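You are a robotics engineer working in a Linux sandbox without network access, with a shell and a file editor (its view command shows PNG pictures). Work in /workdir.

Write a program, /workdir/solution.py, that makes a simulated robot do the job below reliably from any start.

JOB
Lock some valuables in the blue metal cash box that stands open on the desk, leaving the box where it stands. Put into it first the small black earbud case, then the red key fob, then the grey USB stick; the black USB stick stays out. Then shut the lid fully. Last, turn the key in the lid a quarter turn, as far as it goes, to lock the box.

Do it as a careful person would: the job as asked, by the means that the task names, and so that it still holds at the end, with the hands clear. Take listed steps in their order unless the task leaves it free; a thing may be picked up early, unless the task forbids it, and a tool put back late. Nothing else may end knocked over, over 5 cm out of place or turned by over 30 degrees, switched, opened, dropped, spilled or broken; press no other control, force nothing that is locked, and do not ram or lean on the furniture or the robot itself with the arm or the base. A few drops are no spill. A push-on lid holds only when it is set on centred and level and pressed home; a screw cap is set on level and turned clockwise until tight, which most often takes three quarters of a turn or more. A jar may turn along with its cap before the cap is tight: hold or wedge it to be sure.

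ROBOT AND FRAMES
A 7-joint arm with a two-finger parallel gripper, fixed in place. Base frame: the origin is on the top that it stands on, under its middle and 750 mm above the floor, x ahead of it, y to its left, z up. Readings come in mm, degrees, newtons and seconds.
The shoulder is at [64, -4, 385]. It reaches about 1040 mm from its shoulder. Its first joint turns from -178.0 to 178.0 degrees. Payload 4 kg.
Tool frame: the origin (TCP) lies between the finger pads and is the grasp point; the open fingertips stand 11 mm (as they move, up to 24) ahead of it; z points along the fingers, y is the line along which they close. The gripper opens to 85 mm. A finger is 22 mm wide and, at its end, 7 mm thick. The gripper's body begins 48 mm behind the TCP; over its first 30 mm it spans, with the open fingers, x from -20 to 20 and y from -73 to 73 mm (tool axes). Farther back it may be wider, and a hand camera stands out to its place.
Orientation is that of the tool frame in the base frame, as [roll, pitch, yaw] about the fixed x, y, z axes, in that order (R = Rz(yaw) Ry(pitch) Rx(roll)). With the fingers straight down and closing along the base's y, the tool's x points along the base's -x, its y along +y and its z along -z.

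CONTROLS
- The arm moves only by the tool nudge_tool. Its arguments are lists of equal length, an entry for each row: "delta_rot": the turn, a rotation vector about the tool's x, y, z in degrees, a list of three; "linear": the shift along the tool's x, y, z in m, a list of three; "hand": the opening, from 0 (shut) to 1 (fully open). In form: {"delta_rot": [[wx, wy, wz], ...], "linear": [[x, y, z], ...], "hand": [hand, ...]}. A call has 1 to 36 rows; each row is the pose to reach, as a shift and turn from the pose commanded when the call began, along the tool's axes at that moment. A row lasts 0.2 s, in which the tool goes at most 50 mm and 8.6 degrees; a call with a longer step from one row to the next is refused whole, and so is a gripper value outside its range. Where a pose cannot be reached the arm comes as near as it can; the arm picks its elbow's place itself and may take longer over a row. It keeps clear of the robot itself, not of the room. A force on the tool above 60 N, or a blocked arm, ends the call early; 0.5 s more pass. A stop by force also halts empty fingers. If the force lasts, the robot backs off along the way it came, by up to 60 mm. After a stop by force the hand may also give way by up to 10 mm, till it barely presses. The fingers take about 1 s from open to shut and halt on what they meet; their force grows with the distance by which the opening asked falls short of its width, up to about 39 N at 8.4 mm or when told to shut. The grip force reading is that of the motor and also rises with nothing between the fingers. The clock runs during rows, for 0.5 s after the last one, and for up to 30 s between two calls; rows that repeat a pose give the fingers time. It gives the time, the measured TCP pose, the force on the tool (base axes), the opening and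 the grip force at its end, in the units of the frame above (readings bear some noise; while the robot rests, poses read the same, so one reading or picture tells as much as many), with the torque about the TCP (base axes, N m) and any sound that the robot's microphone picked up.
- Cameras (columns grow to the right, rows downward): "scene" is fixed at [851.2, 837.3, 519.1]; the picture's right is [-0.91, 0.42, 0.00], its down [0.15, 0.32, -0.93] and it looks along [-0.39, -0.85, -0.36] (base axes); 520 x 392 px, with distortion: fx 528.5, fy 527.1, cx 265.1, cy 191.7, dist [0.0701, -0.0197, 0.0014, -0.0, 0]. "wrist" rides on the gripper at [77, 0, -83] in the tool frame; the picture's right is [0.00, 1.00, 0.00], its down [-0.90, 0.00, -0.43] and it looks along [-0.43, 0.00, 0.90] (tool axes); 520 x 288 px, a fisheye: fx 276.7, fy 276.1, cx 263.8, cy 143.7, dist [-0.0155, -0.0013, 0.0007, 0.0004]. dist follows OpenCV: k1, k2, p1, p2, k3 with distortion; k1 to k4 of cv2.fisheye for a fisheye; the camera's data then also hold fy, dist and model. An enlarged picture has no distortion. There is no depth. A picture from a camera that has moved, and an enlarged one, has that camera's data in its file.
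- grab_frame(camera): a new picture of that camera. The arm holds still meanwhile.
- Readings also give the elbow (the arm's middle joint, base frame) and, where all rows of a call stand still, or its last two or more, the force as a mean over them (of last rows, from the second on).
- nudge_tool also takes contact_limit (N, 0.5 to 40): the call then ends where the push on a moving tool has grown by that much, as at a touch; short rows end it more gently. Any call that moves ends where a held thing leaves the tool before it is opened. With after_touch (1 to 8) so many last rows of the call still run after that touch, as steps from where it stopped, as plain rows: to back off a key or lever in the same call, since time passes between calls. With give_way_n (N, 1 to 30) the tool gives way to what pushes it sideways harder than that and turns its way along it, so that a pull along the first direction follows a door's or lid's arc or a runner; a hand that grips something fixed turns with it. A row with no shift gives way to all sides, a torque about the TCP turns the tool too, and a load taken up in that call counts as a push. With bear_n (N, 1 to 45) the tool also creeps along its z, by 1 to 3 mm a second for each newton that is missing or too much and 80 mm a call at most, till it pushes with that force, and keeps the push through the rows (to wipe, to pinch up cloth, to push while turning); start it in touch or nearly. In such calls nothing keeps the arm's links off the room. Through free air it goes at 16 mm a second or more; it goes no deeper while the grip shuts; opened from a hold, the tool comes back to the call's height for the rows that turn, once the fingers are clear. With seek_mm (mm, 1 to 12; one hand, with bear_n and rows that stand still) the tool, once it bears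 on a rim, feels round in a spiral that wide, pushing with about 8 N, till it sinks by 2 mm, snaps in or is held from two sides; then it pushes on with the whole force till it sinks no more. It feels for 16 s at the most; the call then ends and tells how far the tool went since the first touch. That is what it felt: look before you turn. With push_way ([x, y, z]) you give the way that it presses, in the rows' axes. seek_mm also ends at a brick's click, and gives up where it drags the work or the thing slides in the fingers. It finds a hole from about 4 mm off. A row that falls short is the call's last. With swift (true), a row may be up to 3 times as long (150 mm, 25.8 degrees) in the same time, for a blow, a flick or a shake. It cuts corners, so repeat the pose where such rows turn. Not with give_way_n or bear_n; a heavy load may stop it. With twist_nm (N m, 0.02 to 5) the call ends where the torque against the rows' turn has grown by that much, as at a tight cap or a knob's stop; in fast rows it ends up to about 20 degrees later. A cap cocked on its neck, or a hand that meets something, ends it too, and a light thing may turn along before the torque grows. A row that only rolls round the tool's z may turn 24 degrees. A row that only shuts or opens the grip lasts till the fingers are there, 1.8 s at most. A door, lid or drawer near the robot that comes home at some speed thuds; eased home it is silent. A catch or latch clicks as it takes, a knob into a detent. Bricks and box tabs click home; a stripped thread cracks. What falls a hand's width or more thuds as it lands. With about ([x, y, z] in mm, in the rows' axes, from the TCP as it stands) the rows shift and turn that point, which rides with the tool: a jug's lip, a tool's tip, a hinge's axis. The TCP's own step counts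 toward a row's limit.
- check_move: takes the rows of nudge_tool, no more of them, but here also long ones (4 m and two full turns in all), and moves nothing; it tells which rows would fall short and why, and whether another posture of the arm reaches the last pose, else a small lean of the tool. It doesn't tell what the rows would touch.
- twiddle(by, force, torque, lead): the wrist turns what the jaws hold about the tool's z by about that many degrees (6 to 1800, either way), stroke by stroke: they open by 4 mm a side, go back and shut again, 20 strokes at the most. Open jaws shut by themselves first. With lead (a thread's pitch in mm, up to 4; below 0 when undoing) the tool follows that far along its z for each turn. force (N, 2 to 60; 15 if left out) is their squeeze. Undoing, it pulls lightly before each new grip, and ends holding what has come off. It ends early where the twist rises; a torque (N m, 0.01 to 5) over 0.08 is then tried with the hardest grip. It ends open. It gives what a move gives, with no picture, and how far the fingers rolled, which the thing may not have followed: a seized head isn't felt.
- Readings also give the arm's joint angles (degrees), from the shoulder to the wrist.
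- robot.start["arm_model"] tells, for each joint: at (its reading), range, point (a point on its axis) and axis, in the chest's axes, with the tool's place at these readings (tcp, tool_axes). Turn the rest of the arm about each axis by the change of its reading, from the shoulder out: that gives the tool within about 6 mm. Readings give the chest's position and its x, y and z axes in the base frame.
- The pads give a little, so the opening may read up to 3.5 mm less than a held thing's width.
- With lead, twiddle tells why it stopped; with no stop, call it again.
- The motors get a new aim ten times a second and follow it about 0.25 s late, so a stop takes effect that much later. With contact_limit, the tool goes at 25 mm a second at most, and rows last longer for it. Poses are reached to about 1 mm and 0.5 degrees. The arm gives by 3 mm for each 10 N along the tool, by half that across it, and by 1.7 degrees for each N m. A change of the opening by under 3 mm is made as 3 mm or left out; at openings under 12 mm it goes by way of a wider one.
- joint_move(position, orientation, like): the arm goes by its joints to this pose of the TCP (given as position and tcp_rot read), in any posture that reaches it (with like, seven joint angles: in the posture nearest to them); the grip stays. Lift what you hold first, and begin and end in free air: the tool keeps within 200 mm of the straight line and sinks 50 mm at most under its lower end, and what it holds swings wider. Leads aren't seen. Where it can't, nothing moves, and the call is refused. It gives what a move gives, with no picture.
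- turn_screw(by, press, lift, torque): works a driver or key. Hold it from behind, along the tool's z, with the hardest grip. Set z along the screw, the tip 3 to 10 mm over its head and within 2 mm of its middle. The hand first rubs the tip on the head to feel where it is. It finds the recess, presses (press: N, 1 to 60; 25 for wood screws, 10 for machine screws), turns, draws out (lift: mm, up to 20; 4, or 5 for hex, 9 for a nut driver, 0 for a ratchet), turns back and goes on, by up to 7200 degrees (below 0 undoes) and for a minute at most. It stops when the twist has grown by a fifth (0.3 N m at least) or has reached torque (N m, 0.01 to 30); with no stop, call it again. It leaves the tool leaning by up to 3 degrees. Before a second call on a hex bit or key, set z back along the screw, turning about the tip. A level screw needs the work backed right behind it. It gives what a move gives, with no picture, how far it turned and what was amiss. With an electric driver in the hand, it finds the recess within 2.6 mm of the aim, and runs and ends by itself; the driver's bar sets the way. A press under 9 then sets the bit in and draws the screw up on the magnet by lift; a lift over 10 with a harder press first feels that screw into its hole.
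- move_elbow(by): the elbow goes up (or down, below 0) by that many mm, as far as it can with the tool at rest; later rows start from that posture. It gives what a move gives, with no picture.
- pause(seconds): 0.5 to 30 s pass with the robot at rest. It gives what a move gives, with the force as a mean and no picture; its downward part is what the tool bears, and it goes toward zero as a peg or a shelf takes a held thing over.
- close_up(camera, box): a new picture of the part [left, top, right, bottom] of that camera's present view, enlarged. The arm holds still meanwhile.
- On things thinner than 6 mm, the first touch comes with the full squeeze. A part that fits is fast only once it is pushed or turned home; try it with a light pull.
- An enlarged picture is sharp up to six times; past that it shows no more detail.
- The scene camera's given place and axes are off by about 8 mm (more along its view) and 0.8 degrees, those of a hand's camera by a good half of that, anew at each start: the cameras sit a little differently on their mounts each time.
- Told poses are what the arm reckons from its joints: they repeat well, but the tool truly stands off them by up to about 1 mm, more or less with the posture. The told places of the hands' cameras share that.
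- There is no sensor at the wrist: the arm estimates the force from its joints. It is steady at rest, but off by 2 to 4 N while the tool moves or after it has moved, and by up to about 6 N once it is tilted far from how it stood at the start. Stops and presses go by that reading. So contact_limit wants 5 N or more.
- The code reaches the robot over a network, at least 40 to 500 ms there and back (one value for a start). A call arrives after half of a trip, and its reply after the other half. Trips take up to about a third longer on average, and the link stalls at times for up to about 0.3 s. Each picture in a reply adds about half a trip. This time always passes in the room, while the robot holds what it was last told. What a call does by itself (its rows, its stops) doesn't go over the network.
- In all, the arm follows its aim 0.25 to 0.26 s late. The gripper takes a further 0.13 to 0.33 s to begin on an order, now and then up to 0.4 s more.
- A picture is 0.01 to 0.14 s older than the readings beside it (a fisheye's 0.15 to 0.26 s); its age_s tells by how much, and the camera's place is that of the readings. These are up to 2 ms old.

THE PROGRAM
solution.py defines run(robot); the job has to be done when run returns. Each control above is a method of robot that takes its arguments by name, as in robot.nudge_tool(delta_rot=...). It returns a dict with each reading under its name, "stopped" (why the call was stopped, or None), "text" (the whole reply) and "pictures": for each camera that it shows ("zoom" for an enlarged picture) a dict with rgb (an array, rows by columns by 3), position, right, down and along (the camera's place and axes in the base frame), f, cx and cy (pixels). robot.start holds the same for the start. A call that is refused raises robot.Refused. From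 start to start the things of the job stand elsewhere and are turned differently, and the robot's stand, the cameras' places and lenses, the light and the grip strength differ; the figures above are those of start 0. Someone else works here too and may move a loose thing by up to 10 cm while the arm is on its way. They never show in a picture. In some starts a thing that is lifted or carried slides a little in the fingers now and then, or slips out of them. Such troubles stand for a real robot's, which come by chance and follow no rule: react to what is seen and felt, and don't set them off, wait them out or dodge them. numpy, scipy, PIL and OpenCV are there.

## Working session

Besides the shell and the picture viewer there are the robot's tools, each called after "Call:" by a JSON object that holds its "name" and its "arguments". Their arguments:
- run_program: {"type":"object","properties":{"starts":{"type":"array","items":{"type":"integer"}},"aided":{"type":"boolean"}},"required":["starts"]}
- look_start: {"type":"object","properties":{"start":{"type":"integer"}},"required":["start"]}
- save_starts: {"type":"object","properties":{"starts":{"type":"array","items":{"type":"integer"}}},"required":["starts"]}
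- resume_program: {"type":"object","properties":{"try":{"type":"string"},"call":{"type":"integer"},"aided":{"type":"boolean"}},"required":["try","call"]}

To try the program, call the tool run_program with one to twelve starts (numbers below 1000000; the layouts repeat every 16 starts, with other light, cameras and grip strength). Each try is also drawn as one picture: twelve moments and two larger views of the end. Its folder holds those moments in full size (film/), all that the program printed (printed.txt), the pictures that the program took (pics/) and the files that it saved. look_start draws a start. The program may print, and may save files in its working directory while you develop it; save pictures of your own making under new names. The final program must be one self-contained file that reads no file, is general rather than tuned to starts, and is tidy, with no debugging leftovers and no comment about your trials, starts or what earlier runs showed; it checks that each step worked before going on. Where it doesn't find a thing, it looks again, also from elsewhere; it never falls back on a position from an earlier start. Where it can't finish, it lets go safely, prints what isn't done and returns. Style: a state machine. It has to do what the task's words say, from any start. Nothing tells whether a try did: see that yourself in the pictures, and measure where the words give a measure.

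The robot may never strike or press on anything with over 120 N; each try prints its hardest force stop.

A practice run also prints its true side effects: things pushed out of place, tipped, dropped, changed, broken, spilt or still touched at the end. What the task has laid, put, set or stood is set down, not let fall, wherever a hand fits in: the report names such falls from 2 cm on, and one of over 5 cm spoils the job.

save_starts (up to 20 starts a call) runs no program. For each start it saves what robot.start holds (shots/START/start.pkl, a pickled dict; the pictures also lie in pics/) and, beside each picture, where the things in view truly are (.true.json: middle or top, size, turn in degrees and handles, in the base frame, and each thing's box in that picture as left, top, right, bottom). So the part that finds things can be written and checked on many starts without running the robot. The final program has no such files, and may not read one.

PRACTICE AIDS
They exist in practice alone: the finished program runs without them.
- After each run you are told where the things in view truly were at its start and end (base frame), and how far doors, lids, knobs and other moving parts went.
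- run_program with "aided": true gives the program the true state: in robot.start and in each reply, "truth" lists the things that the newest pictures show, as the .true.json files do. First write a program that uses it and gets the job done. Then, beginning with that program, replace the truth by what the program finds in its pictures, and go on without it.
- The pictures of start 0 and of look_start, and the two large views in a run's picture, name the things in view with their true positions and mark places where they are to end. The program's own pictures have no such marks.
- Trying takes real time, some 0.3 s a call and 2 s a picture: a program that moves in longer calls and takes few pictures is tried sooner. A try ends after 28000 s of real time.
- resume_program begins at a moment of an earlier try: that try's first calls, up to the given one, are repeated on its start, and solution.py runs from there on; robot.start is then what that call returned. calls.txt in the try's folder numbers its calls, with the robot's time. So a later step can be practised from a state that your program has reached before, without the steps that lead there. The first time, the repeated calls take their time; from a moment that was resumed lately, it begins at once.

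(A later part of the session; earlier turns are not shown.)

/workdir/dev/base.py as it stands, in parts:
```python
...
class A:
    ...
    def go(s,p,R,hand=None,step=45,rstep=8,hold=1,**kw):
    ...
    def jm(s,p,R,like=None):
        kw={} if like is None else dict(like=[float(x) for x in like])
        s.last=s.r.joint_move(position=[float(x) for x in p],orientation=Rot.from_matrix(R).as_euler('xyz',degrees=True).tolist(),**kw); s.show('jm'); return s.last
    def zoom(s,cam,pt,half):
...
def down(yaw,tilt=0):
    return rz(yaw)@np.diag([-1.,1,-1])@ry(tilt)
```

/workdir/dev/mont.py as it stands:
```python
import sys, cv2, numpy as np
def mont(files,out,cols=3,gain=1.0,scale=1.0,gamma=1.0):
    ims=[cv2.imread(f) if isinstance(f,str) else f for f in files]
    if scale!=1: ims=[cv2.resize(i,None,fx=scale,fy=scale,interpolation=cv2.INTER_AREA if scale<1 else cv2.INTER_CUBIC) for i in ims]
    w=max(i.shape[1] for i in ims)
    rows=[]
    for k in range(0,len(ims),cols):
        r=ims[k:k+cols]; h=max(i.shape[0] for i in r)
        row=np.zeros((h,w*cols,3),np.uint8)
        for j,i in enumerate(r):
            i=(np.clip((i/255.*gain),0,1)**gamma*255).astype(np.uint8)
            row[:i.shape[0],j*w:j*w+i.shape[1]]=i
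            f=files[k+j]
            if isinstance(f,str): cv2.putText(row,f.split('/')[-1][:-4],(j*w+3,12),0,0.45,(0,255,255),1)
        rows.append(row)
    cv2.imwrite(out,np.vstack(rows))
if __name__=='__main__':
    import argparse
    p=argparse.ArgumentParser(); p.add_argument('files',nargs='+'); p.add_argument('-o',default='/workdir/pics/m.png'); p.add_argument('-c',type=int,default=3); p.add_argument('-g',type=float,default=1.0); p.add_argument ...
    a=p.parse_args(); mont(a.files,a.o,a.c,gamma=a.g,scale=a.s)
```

Call:
{"name": "run_program", "arguments": {"starts": [0], "aided": true}}

```text
start 0: the program ran to its end; ended at 54 s after 22 calls; force stops 0; side effects: none; picture: runs/005_start0/film.png
truly, at the start (base frame, mm): earbud case middle [804.0, 26.0, 13.0], turned -109.0 degrees; cash box middle [479.0, 89.0, 30.0], turned 40.0 degrees; key fob middle [705.0, 110.0, 6.0], turned -55.0 degrees; USB stick middle [180.0, -222.0, 4.0], turned 180.0 degrees; cash box lid middle [418.0, 162.0, 138.0], turned to 100.0 degrees (shut 0.0, open 100.0); cash box key middle [403.0, 180.0, 178.0], turned to 90.0 degrees (shut 0.0, open 90.0)
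truly, at the end (base frame, mm): earbud case middle [804.0, 26.0, 13.0], turned -109.0 degrees; cash box middle [479.0, 89.0, 30.0], turned 40.0 degrees; key fob middle [705.0, 110.0, 6.0], turned -55.0 degrees; USB stick middle [180.0, -222.0, 4.0], turned 180.0 degrees; cash box lid middle [418.0, 162.0, 138.0], turned to 100.0 degrees (shut 0.0, open 100.0); cash box key middle [403.0, 180.0, 178.0], turned to 90.0 degrees (shut 0.0, open 90.0)
truly, parts that move: cash box lid turns from 0 (shut) to 100 (open) degrees: 100 at the start, 100 to 100 on the way, 100 at the end; cash box key turns from 0 (shut) to 90 (open) degrees: 90 at the start, 90 to 90 on the way, 90 at the end; monitor power point switch turns from -8 (shut) to 8 (open) degrees: 8 at the start, 8 to 8 on the way, 8 at the end
00.0 key 90.0 [479.0, 89.0, 30.0] 40.0 0
[100, 0, 420, 288] 1.26 times; it has an f, cx and cy of its own 349.0 268.1 259.2 (520, 520, 3)
jm 54.1 [199.9, 199.7, 500.0] [-179.9, -0.2, -0.2] F [0.5, -0.3, -0.1] T [0.06, -0.07, 0.15] w 85.2 0.0 [49.8, -9.7, -3.9, 97.8, -0.5, 91.6, -53.8] None {} lid 100.0 key 90.0 [479.0, 89.0, 30.0] 40.0 0
[100, 0, 420, 288] 1.26 times; it has an f, cx and cy of its own 349.0 268.1 259.2 (520, 520, 3)
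time_s: 54.1
position: [199.9, 199.7, 500.0]
tcp_rot: [-179.9, -0.2, -0.2]
ft_force: [0.5, -0.3, -0.1]
wrist_torque: [0.06, -0.07, 0.15]
grip_width: 85.2
grip_force: 0.0
joint angles: [49.8, -9.7, -3.9, 97.8, -0.5, 91.6, -53.8]
elbow: [17.9, -57.8, 799.1]
chest position: [0.1, 0.0, 384.8]
chest axes: [[1.0, 0.0, 0.0], [0.0, 1.0, 0.0], [0.0, 0.0, 1.0]]
[0, 0, 520, 288] 0.55 times; it has an f, cx and cy of its own 153.0 268.8 259.3 (520, 520, 3)
{'earbud case': {'name': 'earbud case', 'centre': [804.0, 26.0, 13.0], 'size': [62.0, 48.0, 25.0], 'yaw': -109.0, 'tilt': 0, 'foot_top_z': [0.0, 25.0]}, 'cash box': {'name': 'cash box', 'centre': [479.0, 89.0, 30.0], 'size': [200.0, 150.0, 60.0], 'yaw': 40.0, 'tilt': 0, 'foot_top_z': [0.0, 60.0]}, 'key fob': {'name': 'key fob', 'centre': [705.0, 110.0, 6.0], 'size': [50.0, 28.0, 12.0], 'yaw': -55.0, 'tilt': 0, 'foot_top_z': [0.0, 12.0]}, 'USB stick': {'name': 'USB stick', 'centre': [180.0, -222.0, 4.0], 'size': [18.0, 8.0, 56.0], 'yaw': 180.0, 'tilt': 90, 'foot_top_z': [0.0, 8.0]}, 'cash box lid': {'name': 'cash box lid', 'centre': [418.0, 162.0, 138.0], 'handles': [[409.0, 174.0, 222.0]], 'moves': 'turns', 'axis': [-0.77, -0.64, 0.0], 'pivot': [430.0, 148.0, 61.0], 'now': 100.0, 'shut_open': [0.0, 100.0]}, 'cash box key': {'name': 'cash box key', 'centre': [403.0, 180.0, 178.0], 'handles': [[399.0, 186.0, 176.0]], 'moves': 'turns', 'axis': [0.63, -0.76, 0.17], 'pivot': [411.0, 171.0, 180.0], 'now': 90.0, 'shut_open': [0.0, 90.0]}, 'monitor': {'name': 'monitor', 'centre': [537.0, -135.0, 211.0], 'size': [540.0, 170.0, 422.0], 'yaw': 180.0, 'tilt': 0, 'foot_top_z': [0.0, 422.0]}, 'monitor power point switch': {'name': 'monitor power point switch', 'centre': [690.0, -337.0, 202.0], 'handles': [[690.0, -334.0, 202.0]], 'moves': 'turns',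 'axis': [-1.0, 0.0, 0.0], 'pivot': [690.0, -337.0, 202.0], 'now': 8.0, 'shut_open': [-8.0, 8.0]}, 'monitor plug': {'name': 'monitor plug', 'centre': [690.0, -329.0, 150.0], 'size': [34.0, 36.0, 24.0], 'yaw': 180.0, 'tilt': 90, 'foot_top_z': [132.0, 168.0]}}
```

```bash
cd /workdir; cut -c1-200 runs/005_start0/printed.txt | grep "^jm\|^refused\|^.0, 0" ; cd runs/005_start0/pics; python3 /workdir/dev/mont.py $(ls *zoom.png) -g 0.8 -c 4 -s 0.9
```

```text
[0, 0, 520, 392] 1.01 times; it has an f, cx and cy of its own 531.4 264.9 191.8 (392, 520, 3)
jm 5.1 [399.7, 99.7, 519.6] [179.8, -0.1, 89.9] F [-1.5, 0.1, 0.4] T [0.06, -0.24, 0.01] w 85.2 0.0 [13.2, 5.5, -3.4, 79.9, 0.3, 94.4, 73.5] None {} lid 100.0 key 90.0 [479.0, 89.0, 30.0] 40.0 0
jm 10.5 [399.6, 99.9, 519.5] [179.9, 0.0, 0.2] F [-1.7, -0.4, -0.7] T [-0.01, -0.19, -0.04] w 85.2 0.0 [11.8, 5.7, -5.1, 79.7, 0.6, 94.6, -16.7] None {} lid 100.0 key 90.0 [479.0, 89.0, 30.0] 40.0 0
jm 13.1 [400.2, 99.9, 520.4] [179.9, -0.1, 0.2] F [-0.7, -0.9, 0.0] T [0.09, -0.44, -0.05] w 85.2 0.2 [39.9, 5.4, 27.0, 80.3, -2.3, 94.8, -13.0] None {} lid 100.0 key 90.0 [479.0, 89.0, 30.0] 40.0 0
refused it found no way there; nothing moved
jm 23.2 [700.4, 50.0, 479.6] [179.8, 14.9, 179.8] F [-1.1, 0.3, -0.6] T [-0.24, -0.29, 0.1] w 85.2 0.1 [0.2, 37.9, -12.9, 41.6, 10.1, 86.4, 171.1] None {} lid 100.0 key 90.0 [479.0, 89.0, 30.0] 40.0 0
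jm 35.0 [250.0, -169.8, 520.1] [179.9, 0.0, -90.1] F [-0.1, 0.4, -0.6] T [0.13, -0.35, 0.11] w 85.2 0.1 [-44.8, -7.9, -2.2, 92.8, -0.3, 95.2, -47.5] None {} lid 100.0 key 90.0 [479.0, 89.0, 30.0] 40.0
jm 40.4 [250.4, -169.7, 519.8] [179.8, 0.1, -0.1] F [-0.5, -0.6, -0.3] T [0.05, -0.23, 0.08] w 85.2 0.2 [-42.2, -8.0, -0.4, 92.9, 0.1, 95.0, 41.9] None {} lid 100.0 key 90.0 [479.0, 89.0, 30.0] 40.0 0
jm 44.5 [599.5, -199.5, 520.0] [179.8, -0.1, 0.0] F [-0.4, -0.7, -1.0] T [0.17, -0.06, 0.16] w 85.2 0.1 [-19.9, 44.6, 2.6, 17.8, -1.9, 117.4, 20.9] None {} lid 100.0 key 90.0 [479.0, 89.0, 30.0] 40.0 
jm 50.0 [600.5, -160.1, 519.9] [179.9, -0.2, -89.8] F [-1.0, 0.0, -0.3] T [-0.05, -0.47, 0.29] w 85.2 0.0 [-14.2, 40.9, 9.6, 25.3, -6.6, 114.0, -71.0] None {} lid 100.0 key 90.0 [479.0, 89.0, 30.0] 40
jm 54.1 [199.9, 199.7, 500.0] [-179.9, -0.2, -0.2] F [0.5, -0.3, -0.1] T [0.06, -0.07, 0.15] w 85.2 0.0 [49.8, -9.7, -3.9, 97.8, -0.5, 91.6, -53.8] None {} lid 100.0 key 90.0 [479.0, 89.0, 30.0] 40.0 
[0, 0, 520, 288] 0.55 times; it has an f, cx and cy of its own 153.0 268.8 259.3 (520, 520, 3)
```

View /workdir/pics/m.png

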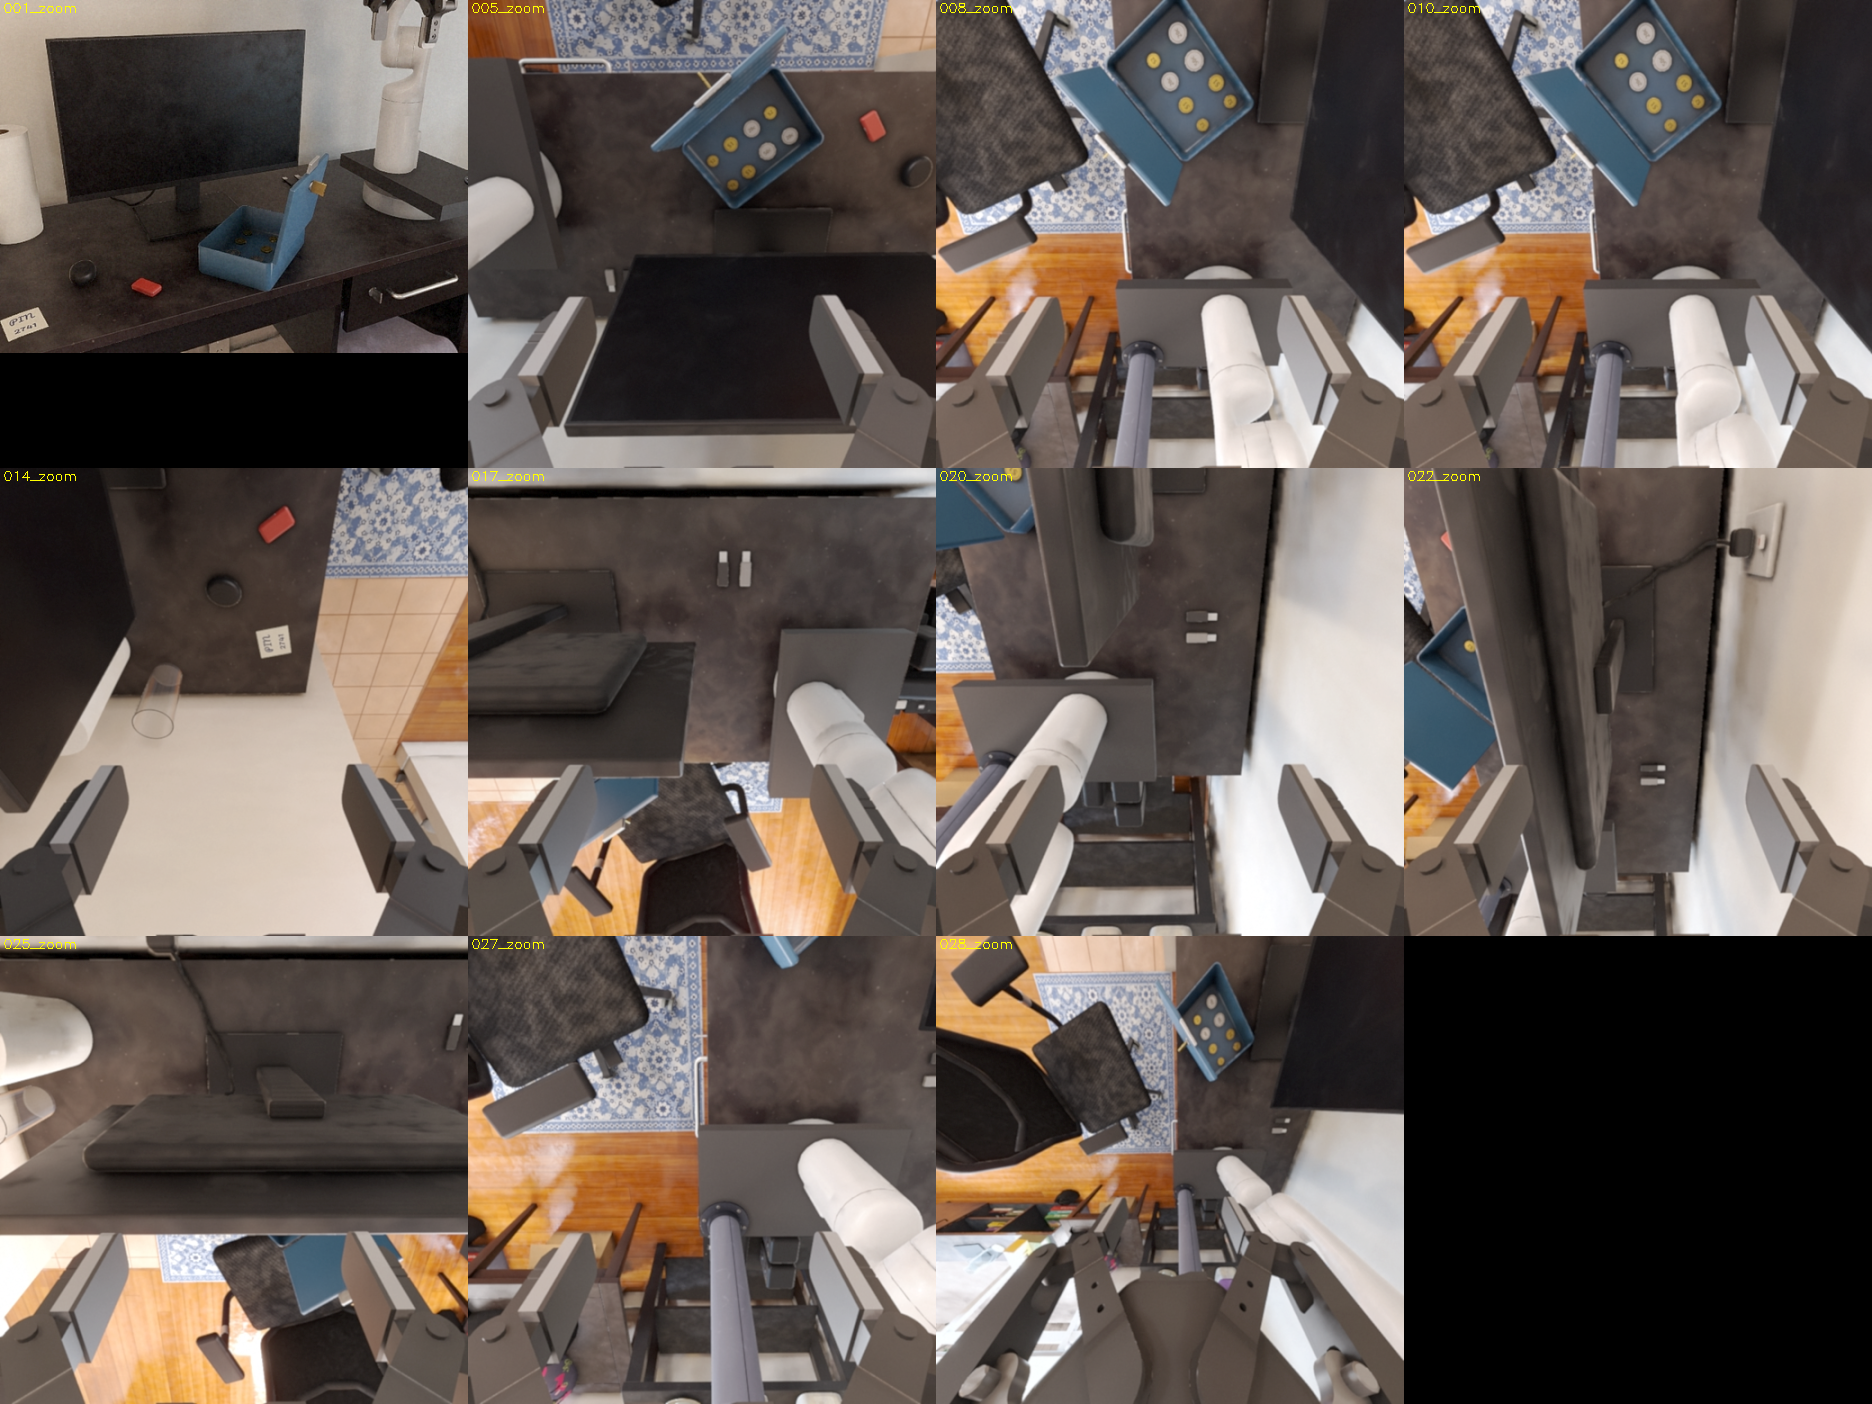

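```bash
cd /workdir; cat > dev/geo.py <<'EOF'
import json, numpy as np, cv2
np.set_printoptions(precision=1,suppress=True,linewidth=170)
class C:
    def __init__(s,f):
        d=json.load(open(f+'.json')); s.d=d; s.bgr=cv2.imread(f+'.png'); s.p=np.array(d['position']); s.M=np.array([d['right'],d['down'],d['along']]); s.f=d['f']; s.c=np.array([d['cx'],d['cy']])
    def ray(s,u,v):
        x=np.array([(u-s.c[0])/s.f,(v-s.c[1])/s.f])
        if s.d.get('model')=='radial':
            k=s.d['dist']; x0=x.copy()
            for _ in range(8): r2=x@x; x=x0/(1+k[0]*r2+k[1]*r2*r2)
        r=np.r_[x,1]@s.M; return r/np.linalg.norm(r)
    def plane(s,u,v,z):
        r=s.ray(u,v); return s.p+r*(z-s.p[2])/r[2]
    def proj(s,P):
        v=(np.asarray(P,float)-s.p)@s.M.T; return v[...,:2]/v[...,2:]*s.f+s.c
def tri(*obs):
    A=np.zeros((3,3));b=np.zeros(3)
    for c,u,v in obs:
        r=c.ray(u,v); Q=np.eye(3)-np.outer(r,r); A+=Q; b+=Q@c.p
    X=np.linalg.solve(A,b); return X,[round(float(np.linalg.norm(np.cross(X-c.p,c.ray(u,v)))),1) for c,u,v in obs]
EOF
cat > dev/t1.py <<'EOF'
from geo import *
names=['001','005','008','010','014','017','020','022','025','027','028']
cs={n:C(f'/workdir/runs/005_start0/pics/{n}_zoom') for n in names}
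def o(n,x,y):
    i=names.index(n); return cs[n],(x-468*(i%4))/.9,(y-468*(i//4))/.9
def pl(n,x,y,z):
    c,u,v=o(n,x,y); return c.plane(u,v,z)
print('top front',tri(o('005',566,421),o('020',1062,666),o('017',682,776)))
print('top back',tri(o('005',567,436),o('020',1087,666),o('017',683,762)))
print('bot front',tri(o('005',635,255),o('008',1291,217),o('028',1272,1106)))
print('bot back',tri(o('017',695,642),o('020',1140,590)))
print('far bot',tri(o('014',134,615),o('001',68,197)), pl('014',134,615,90))
print('far top',tri(o('014',2,806),o('001',47,39)),pl('014',2,806,422),pl('014',26,812,422))
print('bulge',tri(o('017',612,705),o('020',1150,540)),tri(o('025',88,1150),o('022',1555,468)))
print('foot',pl('005',716,209,10),pl('005',830,209,10),pl('017',613,571,10),pl('025',206,1032,10),pl('025',343,1032,10))
print('desk front',pl('005',600,72,0),pl('005',900,69,0),pl('014',306,692,0),pl('014',340,480,0))
print('desk back',pl('017',500,497,0),pl('017',900,500,0),pl('020',1240,774,0),pl('025',200,958,0))
print('desk end',pl('014',120,695,0))
print('plate',tri(o('008',1117,290),o('027',700,1130),o('020',953,686)),tri(o('017',782,640),o('020',1153,686),o('027',910,1130)),tri(o('017',910,640),o('020',1157,780)))
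print('plate top',pl('008',1117,290,100),pl('027',700,1130,100),pl('020',1153,686,100),pl('020',1157,780,100),pl('027',699,1232,100))
print('post',tri(o('008',1143,355),o('027',725,1220),o('020',995,765)),pl('027',725,1220,110))
print('glass',pl('014',166,680,0),tri(o('014',166,680),o('025',40,1105)))
print('towel',pl('025',92,1040,0),pl('025',60,1000,0),pl('025',60,1080,0))
print('sticks',pl('017',746,570,8),pl('017',723,570,8))
c=C('/workdir/shots/6/pics/000_scene')
for s,pts in ((6,[(75,165),(38,205),(53,165),(97,165)]),(15,[(55,177),(19,218),(31,177),(78,177)]),(10,[(148,170),(118,196)]),(3,[(76,161),(30,214)])):
    pass
S=lambda s:C(f'/workdir/shots/{s}/pics/000_scene')
print('towel top',tri((S(6),75,166),(S(15),55,177),(S(10),148,170),(S(3),74,162),(S(2),67,161)))
print('glass top',tri((S(6),36,205),(S(15),20,219),(S(10),118,196),(S(3),30,214),(S(2),20,200)))
print('post',tri((S(6),497,236),(S(15),471,232),(S(10),410,255),(S(1),476,250)),tri((S(6),515,2),(S(15),485,2),(S(10),421,2),(S(1),503,2)))
EOF
cd dev; python3 t1.py
```

```text
top front (array([268. , -99.9, 418.8]), [2.8, 4.1, 1.7])
top back (array([ 267.6, -115.6,  422.2]), [2.5, 2.7, 1.3])
bot front (array([271.1, -96.6, 108.6]), [4.3, 2.5, 2.0])
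bot back (array([ 273.3, -114.6,   98.3]), [0.8, 0.8])
far bot (array([792.4, -96. , 134.4]), [1.2, 1.2]) [ 814.3 -112.5   90. ]
far top (array([ 787.5, -103.5,  433.5]), [4.1, 4.1]) [ 798.4 -113.9  422. ] [ 806.2 -101.   422. ]
bulge (array([ 327. , -150.1,  395.6]), [7.5, 7.5]) (array([ 721.5, -145.5,  371.9]), [1.1, 1.1])
foot [415.7 -50.7  10. ] [645.7 -51.   10. ] [ 417.3 -216.6   10. ] [ 661.  -219.8   10. ] [ 424.  -220.7   10. ]
desk front [216.  195.1   0. ] [727.2 199.8   0. ] [1037.7  193.4    0. ] [654.4 190.7   0. ]
desk back [ 588.6 -327.     0. ] [ -61.2 -323.2    0. ] [-153.5 -322.1    0. ] [ 666.9 -328.7    0. ]
desk end [1044.5 -217.7    0. ]
plate (array([118.1, 214.4, 101.5]), [0.9, 1.2, 0.4]) (array([ 123.1, -122.8,  102.9]), [10.0, 8.8, 5.0]) (array([ -30. , -136.2,  170.6]), [0.3, 0.3])
plate top [116.  214.3 100. ] [118.6 215.1 100. ] [ 116.7 -129.8  100. ] [ -88.1 -131.   100. ] [-81.2 219.9 100. ]
post (array([-39. , 171.5, 117.1]), [2.9, 3.2, 2.0]) [-47.4 172.2 110. ]
glass [1003.7 -109.5    0. ] (array([968. , -97.5,  40.6]), [4.6, 4.6])
towel [ 865.1 -205.6    0. ] [ 906.7 -268.1    0. ] [ 938.6 -136.1    0. ]
sticks [ 185.2 -218.2    8. ] [ 225.4 -218.2    8. ]
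towel top (array([ 908.8, -160.4,  238.3]), [13.7, 8.3, 9.9, 8.9, 8.8])
glass top (array([978.8, -65.9, 158.6]), [11.0, 5.0, 5.0, 6.2, 5.4])
post (array([-59.3, 171.9, 118.1]), [20.7, 14.1, 4.7, 3.0]) (array([-54.7, 169.8, 641.7]), [37.9, 5.3, 101.1, 60.6])
```

```bash
cd /workdir; cat > dev/t2.py <<'EOF'
from geo import *
from scipy.spatial.transform import Rotation as Rot
from scipy.optimize import least_squares
from scipy.ndimage import map_coordinates, gaussian_filter1d
import itertools
def rounded(lo,hi,r,rz=None,n=5):
    lo=np.array(lo,float);hi=np.array(hi,float); rz=r if rz is None else rz
    pts=[]
    for sx,sy,sz in itertools.product((0,1),repeat=3):
        s=np.array([sx,sy,sz])*2-1; c=np.where(s>0,hi,lo)
        for e in np.linspace(0,np.pi/2,4):
            for a in np.linspace(0,np.pi/2,n):
                rr=r-rz+rz*np.cos(e)
                pts.append(c-s*np.array([r,r,rz])+s*np.array([rr*np.cos(a),rr*np.sin(a),rz*np.sin(e)]))
    return np.array(pts)
def bodies(p,th):
    x,y,yaw,bx,by,bh,br,lx,lu0,lu1,ln0,ln1=p[:12]
    base=np.vstack([q for q in [rounded([-bx,-by,0],[bx,by,bh],br,1.0)]])
    lid=rounded([-lx,lu0,ln0],[lx,lu1,ln1],3,3)
    t=np.radians(th); L=np.array([[1,0,0],[0,-np.cos(t),np.sin(t)],[0,np.sin(t),np.cos(t)]])
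    lid=lid@L+[0,77,61]
    R=Rot.from_euler('z',yaw,degrees=True).as_matrix()
    return [b@R.T+[x,y,0] for b in (base,lid)]
def proj(c,P,e):
    v=((P-c.p)@c.M.T-e[:3])@Rot.from_rotvec(np.radians(e[3:])).as_matrix(); return v[...,:2]/v[...,2:]*c.f+c.c
V=[(C(f'/workdir/runs/003_start0/pics/{n}_zoom'),100) for n in ('003','005','008','009','012')]+[(C(f'/workdir/runs/005_start0/pics/{n}_zoom'),100) for n in ('005','008')]+[(C('/workdir/runs/002_start0/pics/013_zoom'),100)]+[(C('/workdir/runs/004_start0/pics/053_zoom'),0)]
VS=[(C('/workdir/runs/004_start0/pics/054_zoom'),0),(C('/workdir/runs/002_start0/pics/002_zoom'),100),(C('/workdir/runs/002_start0/pics/001_zoom'),100)]
p=np.array([479,89,40,100,75,60,10,101,2,153,0,8]+[0]*12,float); p0=p.copy()
sig=np.array([5,5,3,5,5,5,5,5,5,5,5,5,4,4,4,.5,.5,.5,8,8,8,.8,.8,.8])
allv=[(c,t,12) for c,t in V]+[(c,t,18) for c,t in VS]
for it,rad in enumerate([50,25,12,6,4,4]):
    obs=[]
    for c,th,k in allv:
        B=bodies(p,th); uv=[proj(c,b,p[k:k+6]) for b in B]
        hs=[cv2.convexHull(u.astype(np.float32),returnPoints=False)[:,0] for u in uv]
        im=c.bgr.astype(float); F=im[...,0]-im[...,2]
        for bi in range(2):
            h=hs[bi]; u=uv[bi]; other=uv[1-bi][hs[1-bi]].astype(np.float32)
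            for i,j in zip(h,np.roll(h,-1)):
                d=u[j]-u[i]; l=np.linalg.norm(d)
                if l<6: continue
                n=np.array([d[1],-d[0]])/l
                if n@(u[i]-u.mean(0))<0:n=-n
                m=max(1,int(l/12))
                for f in (np.arange(m)+.5)/m:
                    q=proj(c,B[bi][i]*(1-f)+B[bi][j]*f,p[k:k+6])
                    if cv2.pointPolygonTest(other,tuple(q.tolist()),True)>-4 or q.min()<5 or q[0]>514 or q[1]>F.shape[0]-6: continue
                    s=np.arange(-rad-3,rad+3.1,.5)
                    pr=np.mean([map_coordinates(F,(q+s[:,None]*n+o*d/l).T[::-1],order=1,mode='nearest') for o in(-3,-1.5,0,1.5,3)],0)
                    g=-gaussian_filter1d(pr,2.5,order=1)[6:-6]; a=g.argmax()
                    if g[a]<1.5 or a in(0,len(g)-1): continue
                    off=s[6+a]+.25*(g[a-1]-g[a+1])/(g[a-1]-2*g[a]+g[a+1])
                    obs.append((allv.index((c,th,k)),bi,i,j,f,*n,*(q+off*n)))
    O=np.array(obs)
    def res(p):
        out=np.zeros(len(O)); BB={t:np.array(bodies(p,t)) for t in (0,100)}
        for vi,(c,th,k) in enumerate(allv):
            m=O[:,0]==vi; o=O[m]; B=BB[th]; b=o[:,1].astype(int)
            P=B[b,o[:,2].astype(int)]*(1-o[:,4:5])+B[b,o[:,3].astype(int)]*o[:,4:5]
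            out[m]=((proj(c,P,p[k:k+6])-o[:,7:9])*o[:,5:7]).sum(1)*np.linalg.norm(P-c.p,axis=1)/c.f
        return np.r_[out,(p-p0)/sig*.5]
    r=least_squares(res,p,loss='cauchy',f_scale=max(.5,rad/10)); p=r.x
    print(len(O),np.median(np.abs(r.fun)).round(2),p.round(2).tolist())
ims=[]
for vi,(c,th,k) in enumerate(allv):
    im=c.bgr.copy()
    for b in bodies(p,th): cv2.polylines(im,[(cv2.convexHull(proj(c,b,p[k:k+6]).astype(np.float32))*16).astype(np.int32)],True,(0,255,255),1,cv2.LINE_AA,4)
    for o in O[O[:,0]==vi]: cv2.circle(im,(int(round(o[7])),int(round(o[8]))),1,(0,0,255),-1)
    ims.append(im)
from mont import mont; mont(ims,'/workdir/pics/m.png',4,scale=.9)
np.save('/workdir/dev/p0.npy',p)
EOF
cd dev; time python3 t2.py
```

```text
950 0.49 [479.77, 88.59, 39.57, 100.07, 74.45, 59.66, 11.07, 99.49, 2.1, 151.11, -0.72, 9.16, 2.29, -2.7, -4.85, -0.09, 0.14, 0.42, -5.93, -3.91, -15.08, -1.09, -0.45, -1.24]
902 0.33 [479.7, 88.52, 39.71, 100.01, 74.41, 59.15, 10.15, 99.26, 1.24, 150.68, -0.43, 9.09, 3.12, -2.8, -4.14, -0.08, 0.03, 0.35, -5.36, 6.69, -8.18, -0.56, -0.46, -1.06]
879 0.26 [479.69, 88.45, 39.72, 100.0, 74.44, 58.91, 10.34, 99.09, 1.13, 151.01, -0.35, 9.07, 3.29, -2.9, -3.97, -0.08, 0.02, 0.36, -4.42, 6.78, -7.22, -0.56, -0.51, -0.98]
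851 0.23 [479.71, 88.39, 39.73, 99.95, 74.38, 59.04, 10.08, 98.99, 1.22, 151.15, -0.29, 9.18, 3.58, -2.94, -4.05, -0.09, -0.02, 0.36, -3.91, 6.55, -7.72, -0.56, -0.54, -0.95]
824 0.22 [479.73, 88.37, 39.73, 99.92, 74.3, 59.11, 9.89, 98.93, 1.24, 151.2, -0.27, 9.19, 3.65, -2.95, -4.03, -0.09, -0.03, 0.37, -3.69, 6.28, -7.67, -0.58, -0.56, -0.94]
828 0.22 [479.73, 88.37, 39.73, 99.91, 74.3, 59.12, 9.89, 98.93, 1.24, 151.2, -0.27, 9.19, 3.65, -2.95, -4.04, -0.09, -0.03, 0.37, -3.71, 6.32, -7.67, -0.58, -0.55, -0.93]
real	0m8.979s
user	0m12.248s
sys	0m0.222s
```

View /workdir/pics/m.png

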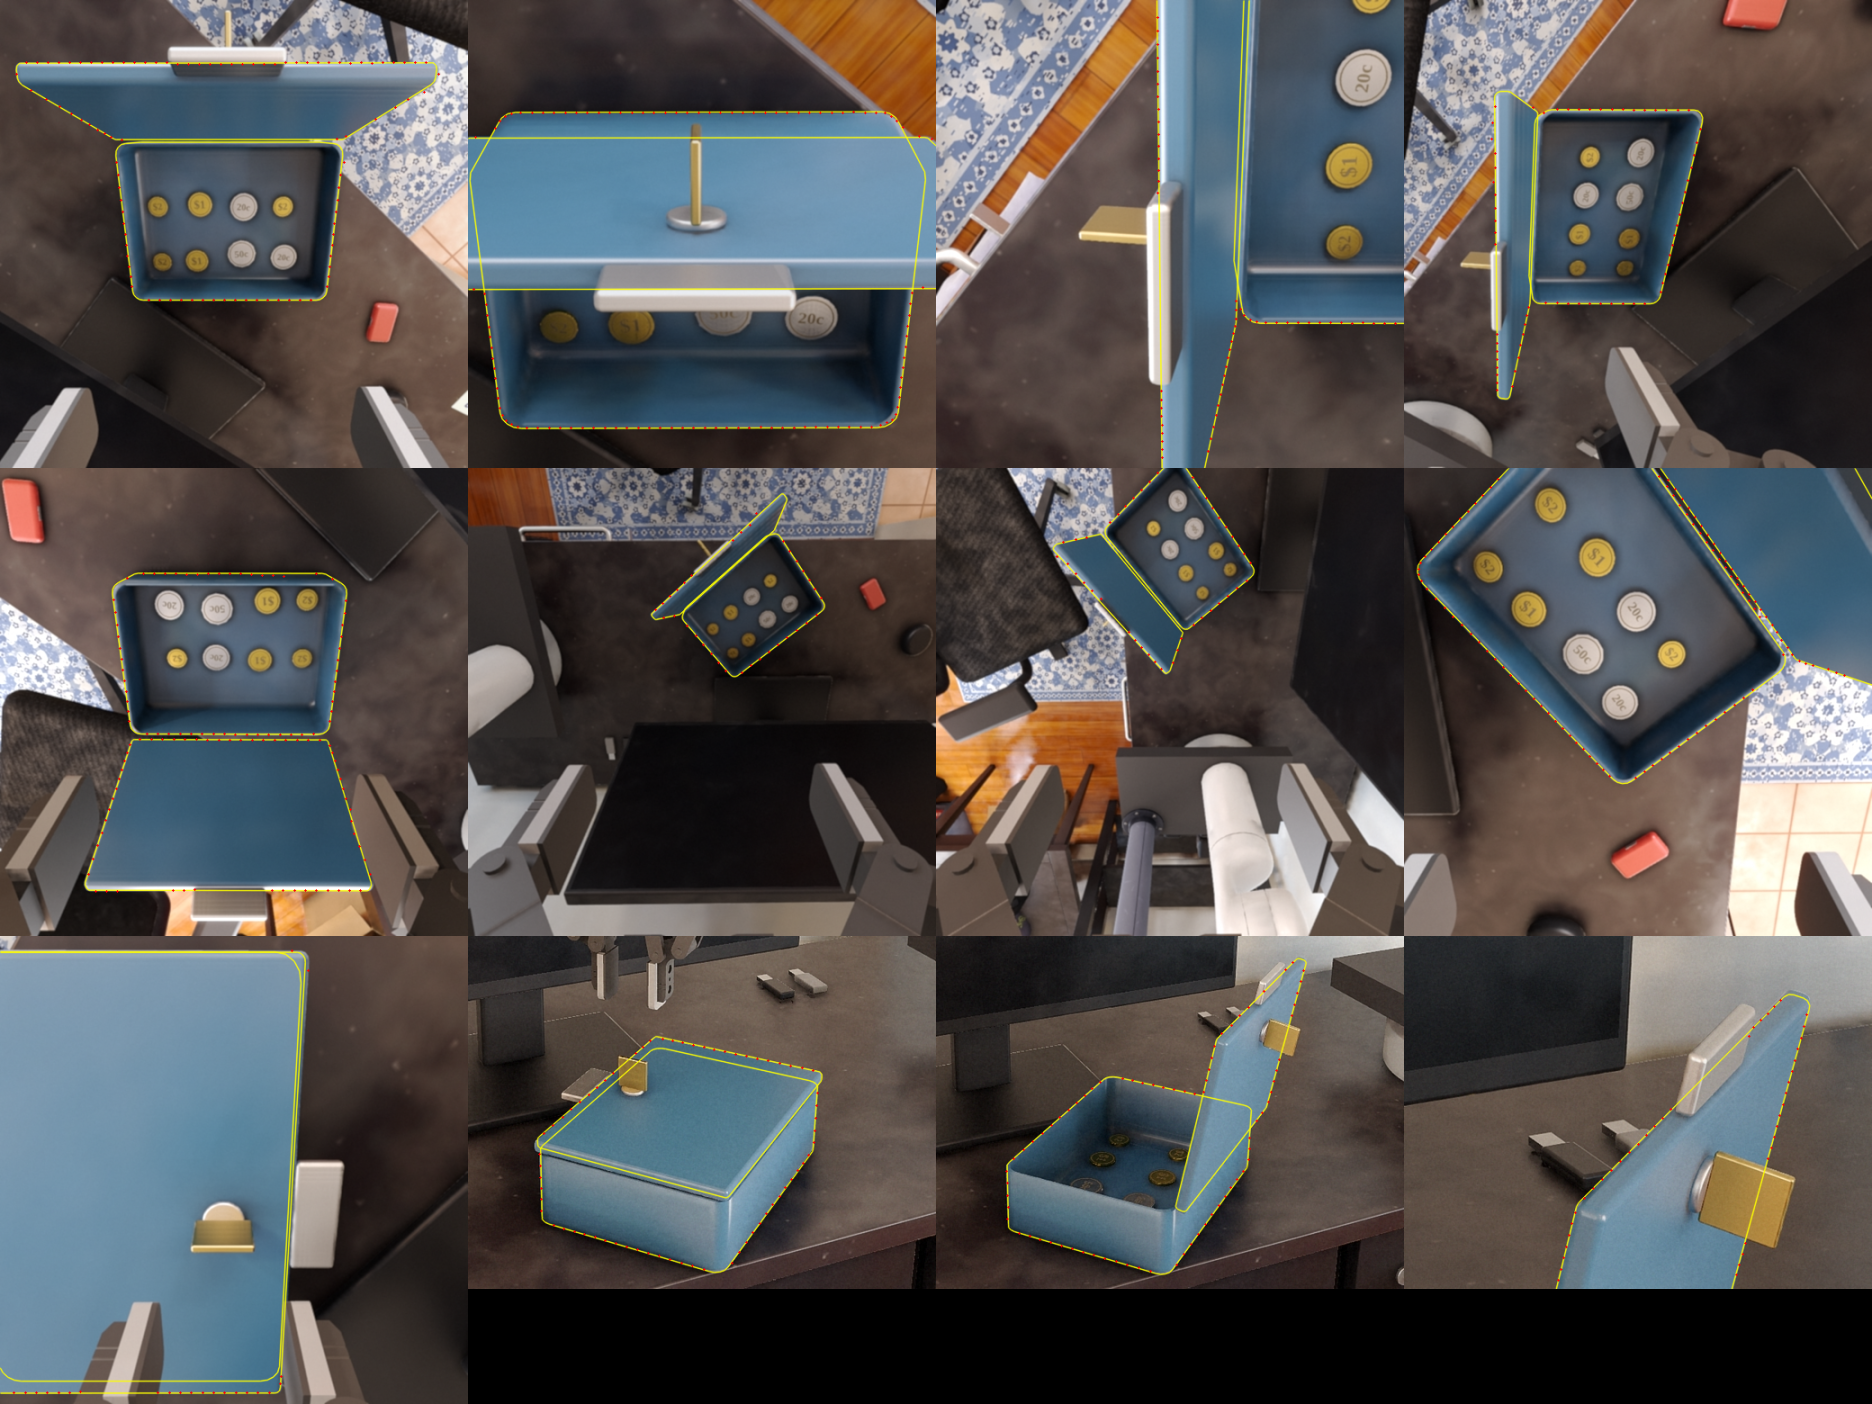

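```bash
cd /workdir/dev; sed -e 's/^sig=.*/sig=np.array([5,5,3,.005,.005,.005,5,5,5,5,5,5,4,4,4,.5,.5,.5,8,8,8,.8,.8,.8])/' t2.py > t3.py; cat >> t3.py <<'EOF'
def cal(c,e):
    import copy; d=copy.copy(c); d.p=c.p+e[:3]@c.M; d.M=Rot.from_rotvec(np.radians(e[3:])).as_matrix().T@c.M; return d
cs=[cal(c,p[k:k+6]) for c,t,k in allv]
def o(i,x,y): return cs[i],(x-468*(i%4))/.9,(y-468*(i//4))/.9
Rb=Rot.from_euler('z',p[2],degrees=True).as_matrix()
def lidf(P,th):
    t=np.radians(th); L=np.array([[1,0,0],[0,-np.cos(t),np.sin(t)],[0,np.sin(t),np.cos(t)]]); return L@(Rb.T@(P-[p[0],p[1],0])-[0,77,61])
def onplane(ob,th,ax,val):
    c,u,v=ob; a=lidf(c.p,th); b=lidf(c.p+c.ray(u,v),th)-a; return a+b*(val-a[ax])/b[ax]
print('tab closed',[onplane(o(8,x,y),0,2,7) for x,y in((298,1161),(344,1162),(334,1267),(292,1267))])
print('key closed',[onplane(o(8,x,y),0,0,0) for x,y in((192,1250),(254,1250),(196,1220),(250,1220))])
print('key scene',[onplane(o(11,x,y),100,0,0) for x,y in((1716,1152),(1795,1174),(1777,1247),(1701,1218))])
print('tab end scene',[onplane(o(11,x,y),100,0,25) for x,y in((1687,1053),(1704,1058),(1694,1116),(1677,1111))])
print('tab 005',[onplane(o(1,x,y),100,1,172) for x,y in((595,288),(795,288),(595,310),(795,310))])
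print('tab 012',[onplane(o(4,x,y),100,2,2) for x,y in((192,891),(266,891),(192,921),(267,921))])
print('tab 003',[onplane(o(0,x,y),100,1,172) for x,y in((168,47),(286,47),(168,63),(286,63))])
print('key 005',[onplane(o(1,x,y),100,1,134) for x,y in((690,142),(701,142),(690,224),(701,224))])
EOF
python3 t3.py | tail -9
```

```text
856 0.22 [479.78, 88.27, 39.68, 100.0, 74.23, 60.0, 9.35, 99.24, 1.79, 151.82, -0.12, 9.44, 3.36, -2.84, -4.95, -0.12, -0.0, 0.41, -5.03, 6.98, -10.63, -0.49, -0.48, -0.87]
tab closed [array([ 25.4, 152.9,   7. ]), array([ 25. , 171.8,   7. ]), array([-24.4, 172.3,   7. ]), array([-24.4, 153.2,   7. ])]
key closed [array([  0. , 110.7,  37. ]), array([  0., 134.,  37.]), array([  0. , 110.4,   9.2]), array([  0. , 133.6,   9.2])]
key scene [array([  0. , 133.6,  12.7]), array([  0. , 135.5,  37.5]), array([  0. , 110.6,  38.2]), array([  0. , 111. ,  13.4])]
tab end scene [array([ 25. , 171.9,   2.4]), array([ 25. , 172.1,   7.6]), array([ 25. , 153.7,   9.1]), array([ 25. , 153.4,   3.8])]
tab 005 [array([-23.7, 172. ,   9.3]), array([ 25.1, 172. ,   9.2]), array([-23.9, 172. ,   3.5]), array([ 25.2, 172. ,   3.4])]
tab 012 [array([ 24.4, 155.2,   2. ]), array([-25.8, 155.1,   2. ]), array([ 22.6, 174.3,   2. ]), array([-25.1, 174.2,   2. ])]
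tab 003 [array([-23.6, 172. ,   7.6]), array([ 25. , 172. ,   7.5]), array([-23.9, 172. ,   1.8]), array([ 25.3, 172. ,   1.8])]
key 005 [array([ -0.9, 134. ,  36.9]), array([  2.1, 134. ,  36.9]), array([ -1.1, 134. ,  13.1]), array([  2. , 134. ,  13.1])]
```

```bash
cd /workdir; cat dev/base.py - > solution.py <<'EOF'
def run(robot):
    a=A(robot)
    c=robot.start['pictures']['scene']['position']
    P=np.array([520,330,330.]); az=np.degrees(np.arctan2(*(P-c)[1::-1]))
    print(az)
    for yaw in (az+360-90,az+360-180):
      for h in (1,0.55,0):
        a.jm(P,down(yaw),[35,25,0,85,0,70,yaw+180-35-360]) if h==1 else None
        a.go(P,down(yaw),hand=h,hold=6)
        a.zoom('scene',P+[0,0,90],130)
    a.go(P-[0,0,150],down(yaw),hand=1)
    a.zoom('scene',P+[0,0,30],260)
    a.jm(P-[0,0,150],down(yaw+90),[35,25,0,85,0,70,yaw+90+180-35-360])
    a.zoom('scene',P+[0,0,30],260)
EOF
```

```text
(no output)
```

Call:
{"name": "run_program", "arguments": {"starts": [0], "aided": true}}

```text
start 0: the program ran to its end; ended at 38 s after 18 calls; force stops 0; side effects: none; picture: runs/006_start0/film.png
truly, at the start (base frame, mm): earbud case middle [804.0, 26.0, 13.0], turned -109.0 degrees; cash box middle [479.0, 89.0, 30.0], turned 40.0 degrees; key fob middle [705.0, 110.0, 6.0], turned -55.0 degrees; USB stick middle [180.0, -222.0, 4.0], turned 180.0 degrees; cash box lid middle [418.0, 162.0, 138.0], turned to 100.0 degrees (shut 0.0, open 100.0); cash box key middle [403.0, 180.0, 178.0], turned to 90.0 degrees (shut 0.0, open 90.0)
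truly, at the end (base frame, mm): earbud case middle [804.0, 26.0, 13.0], turned -109.0 degrees; cash box middle [479.0, 89.0, 30.0], turned 40.0 degrees; key fob middle [705.0, 110.0, 6.0], turned -55.0 degrees; cash box lid middle [418.0, 162.0, 138.0], turned to 100.0 degrees (shut 0.0, open 100.0); cash box key middle [403.0, 180.0, 178.0], turned to 90.0 degrees (shut 0.0, open 90.0); coin middle [515.0, 134.0, 6.0], turned 43.0 degrees; coin middle [484.0, 107.0, 5.0], turned 36.0 degrees; coin middle [555.0, 94.0, 5.0], turned 35.0 degrees; coin middle [446.0, 79.0, 5.0], turned 42.0 degrees; coin middle [515.0, 66.0, 5.0], turned 44.0 degrees; coin middle [413.0, 49.0, 6.0], turned 44.0 degrees; coin middle [481.0, 27.0, 5.0], turned 44.0 degrees; coin middle [452.0, 1.0, 6.0], turned 35.0 degrees; desk drawer key middle [255.0, 203.0, -78.0], turned to 0.0 degrees (shut 0.0, open 90.0)
truly, parts that move: cash box lid turns from 0 (shut) to 100 (open) degrees: 100 at the start, 100 to 100 on the way, 100 at the end; cash box key turns from 0 (shut) to 90 (open) degrees: 90 at the start, 90 to 90 on the way, 90 at the end; desk drawer key turns from 0 (shut) to 90 (open) degrees: 0 at the start, 0 to 0 on the way, 0 at the end
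text', '2.02 times; it has an f, cx and cy of its own', 'truth', 'pictures']
go 16.8 [520.1, 329.8, 329.6] [179.7, 0.1, -33.0] F [0.2, -0.2, -2.0] T [-0.05, 0.05, 0.41] w 0.0 30.2 [44.1, 38.9, 17.0, 65.6, -10.8, 77.3, -61.2] None {} lid 100.0 key 90.0 [479.0, 89.0, 30.0] 40.0 0
zoom scene [230, 0, 453, 195] 2.02 times; it has an f, cx and cy of its own ['stopped', 'text', '2.02 times; it has an f, cx and cy of its own', 'truth', 'pictures']
jm 22.1 [519.8, 329.9, 330.0] [180.0, 0.0, -123.1] F [-0.7, -0.5, 0.2] T [0.11, -0.2, -0.15] w 0.0 30.6 [45.7, 38.9, 20.2, 66.1, -12.8, 77.2, -149.9] None {} lid 100.0 key 90.0 [479.0, 89.0, 30.0] 40.0 0
go 25.4 [519.8, 329.9, 329.8] [180.0, 0.0, -123.1] F [-0.9, -0.4, 0.4] T [0.1, -0.22, -0.16] w 84.8 0.0 [45.7, 38.9, 20.2, 66.1, -12.8, 77.2, -149.9] None {} lid 100.0 key 90.0 [479.0, 89.0, 30.0] 40.0 0
zoom scene [230, 0, 453, 195] 2.02 times; it has an f, cx and cy of its own ['stopped', 'text', '2.02 times; it has an f, cx and cy of its own', 'truth', 'pictures']
go 28.3 [519.8, 329.9, 329.8] [180.0, 0.0, -123.1] F [-0.8, -0.5, 0.2] T [0.11, -0.21, -0.14] w 46.8 0.1 [45.7, 38.9, 20.2, 66.1, -12.8, 77.2, -149.9] None {} lid 100.0 key 90.0 [479.0, 89.0, 30.0] 40.0 0
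zoom scene [230, 0, 453, 195] 2.02 times; it has an f, cx and cy of its own ['stopped', 'text', '2.02 times; it has an f, cx and cy of its own', 'truth', 'pictures']
go 31.2 [520.1, 330.5, 330.7] [180.0, 0.0, -123.1] F [-1.4, -0.2, -0.4] T [0.02, -0.54, 0.01] w 0.0 31.4 [45.7, 38.9, 20.2, 65.9, -12.8, 77.4, -149.9] None {} lid 100.0 key 90.0 [479.0, 89.0, 30.0] 40.0 0
zoom scene [230, 0, 453, 195] 2.02 times; it has an f, cx and cy of its own ['stopped', 'text', '2.02 times; it has an f, cx and cy of its own', 'truth', 'pictures']
go 32.8 [520.3, 329.4, 179.5] [179.9, 0.0, -123.3] F [-0.3, 0.7, -0.3] T [0.09, 0.05, -0.03] w 85.2 0.1 [45.3, 47.9, 18.3, 78.4, -16.4, 56.3, -146.8] None {} lid 100.0 key 90.0 [479.0, 89.0, 30.0] 40.0 0
zoom scene [119, 0, 520, 354] 1.11 times; it has an f, cx and cy of its own ['stopped', 'text', '1.11 times; it has an f, cx and cy of its own', 'truth', 'pictures']
jm 37.8 [520.1, 330.4, 180.3] [179.9, -0.1, -33.0] F [-0.5, -0.5, -1.3] T [0.14, -0.21, -0.09] w 85.2 0.1 [37.8, 47.2, 4.0, 77.9, -3.4, 55.0, -66.1] None {} lid 100.0 key 90.0 [479.0, 89.0, 30.0] 40.0 0
zoom scene [119, 0, 520, 354] 1.11 times; it has an f, cx and cy of its own ['stopped', 'text', '1.11 times; it has an f, cx and cy of its own', 'truth', 'pictures']
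```

```bash
cd /workdir/dev; cat > t4.py <<'EOF'
from geo import *
import glob
from scipy.spatial.transform import Rotation as Rot
from mont import mont
p=np.load('p0.npy'); e=p[18:24]
fs=sorted(glob.glob('/workdir/runs/006_start0/pics/*zoom.png'))
poses=[([520,330,330],-33)]*3+[([520,330,330],-123.1)]*3+[([520.3,329.4,179.5],-123.3),([520,330,180],-33)]
ims=[]
for f,(P,yaw) in zip(fs,poses):
    c=C(f[:-4]); c.p=c.p+e[:3]@c.M; c.M=Rot.from_rotvec(np.radians(e[3:])).as_matrix().T@c.M
    R=Rot.from_euler('xyz',[180,0,yaw],degrees=True).as_matrix()
    ax=0 if yaw>-50 else 1
    big=P[2]<200
    s=1.1 if big else 2.0
    A,Z=np.meshgrid((np.arange(460)-230)/s,(np.arange(520)-460)/s)
    X=np.array(P)+A[...,None]*R[:,ax]+Z[...,None]*R[:,2]
    uv=c.proj(X).astype(np.float32); im=cv2.remap(c.bgr,uv[...,0],uv[...,1],cv2.INTER_LINEAR)
    im=((im/255.)**.7*255).astype(np.uint8); o=im.copy(); st=40 if big else 20
    for a in range(-200,201,st): cv2.line(o,(int(230+a*s),0),(int(230+a*s),520),(0,255,0),1); cv2.putText(im,str(a),(int(230+a*s)-10,515),0,.33,(0,255,255))
    for z in range(-400,41,st): cv2.line(o,(0,int(460+z*s)),(460,int(460+z*s)),(0,255,0),1); cv2.putText(im,str(z),(0,int(460+z*s)),0,.35,(0,0,255))
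    ims.append((im*.8+o*.2).astype(np.uint8))
mont([ims[i] for i in (0,2,6,7,3,4,5)],'/workdir/pics/m.png',4)
EOF
python3 t4.py
```

```text
(no output)
```

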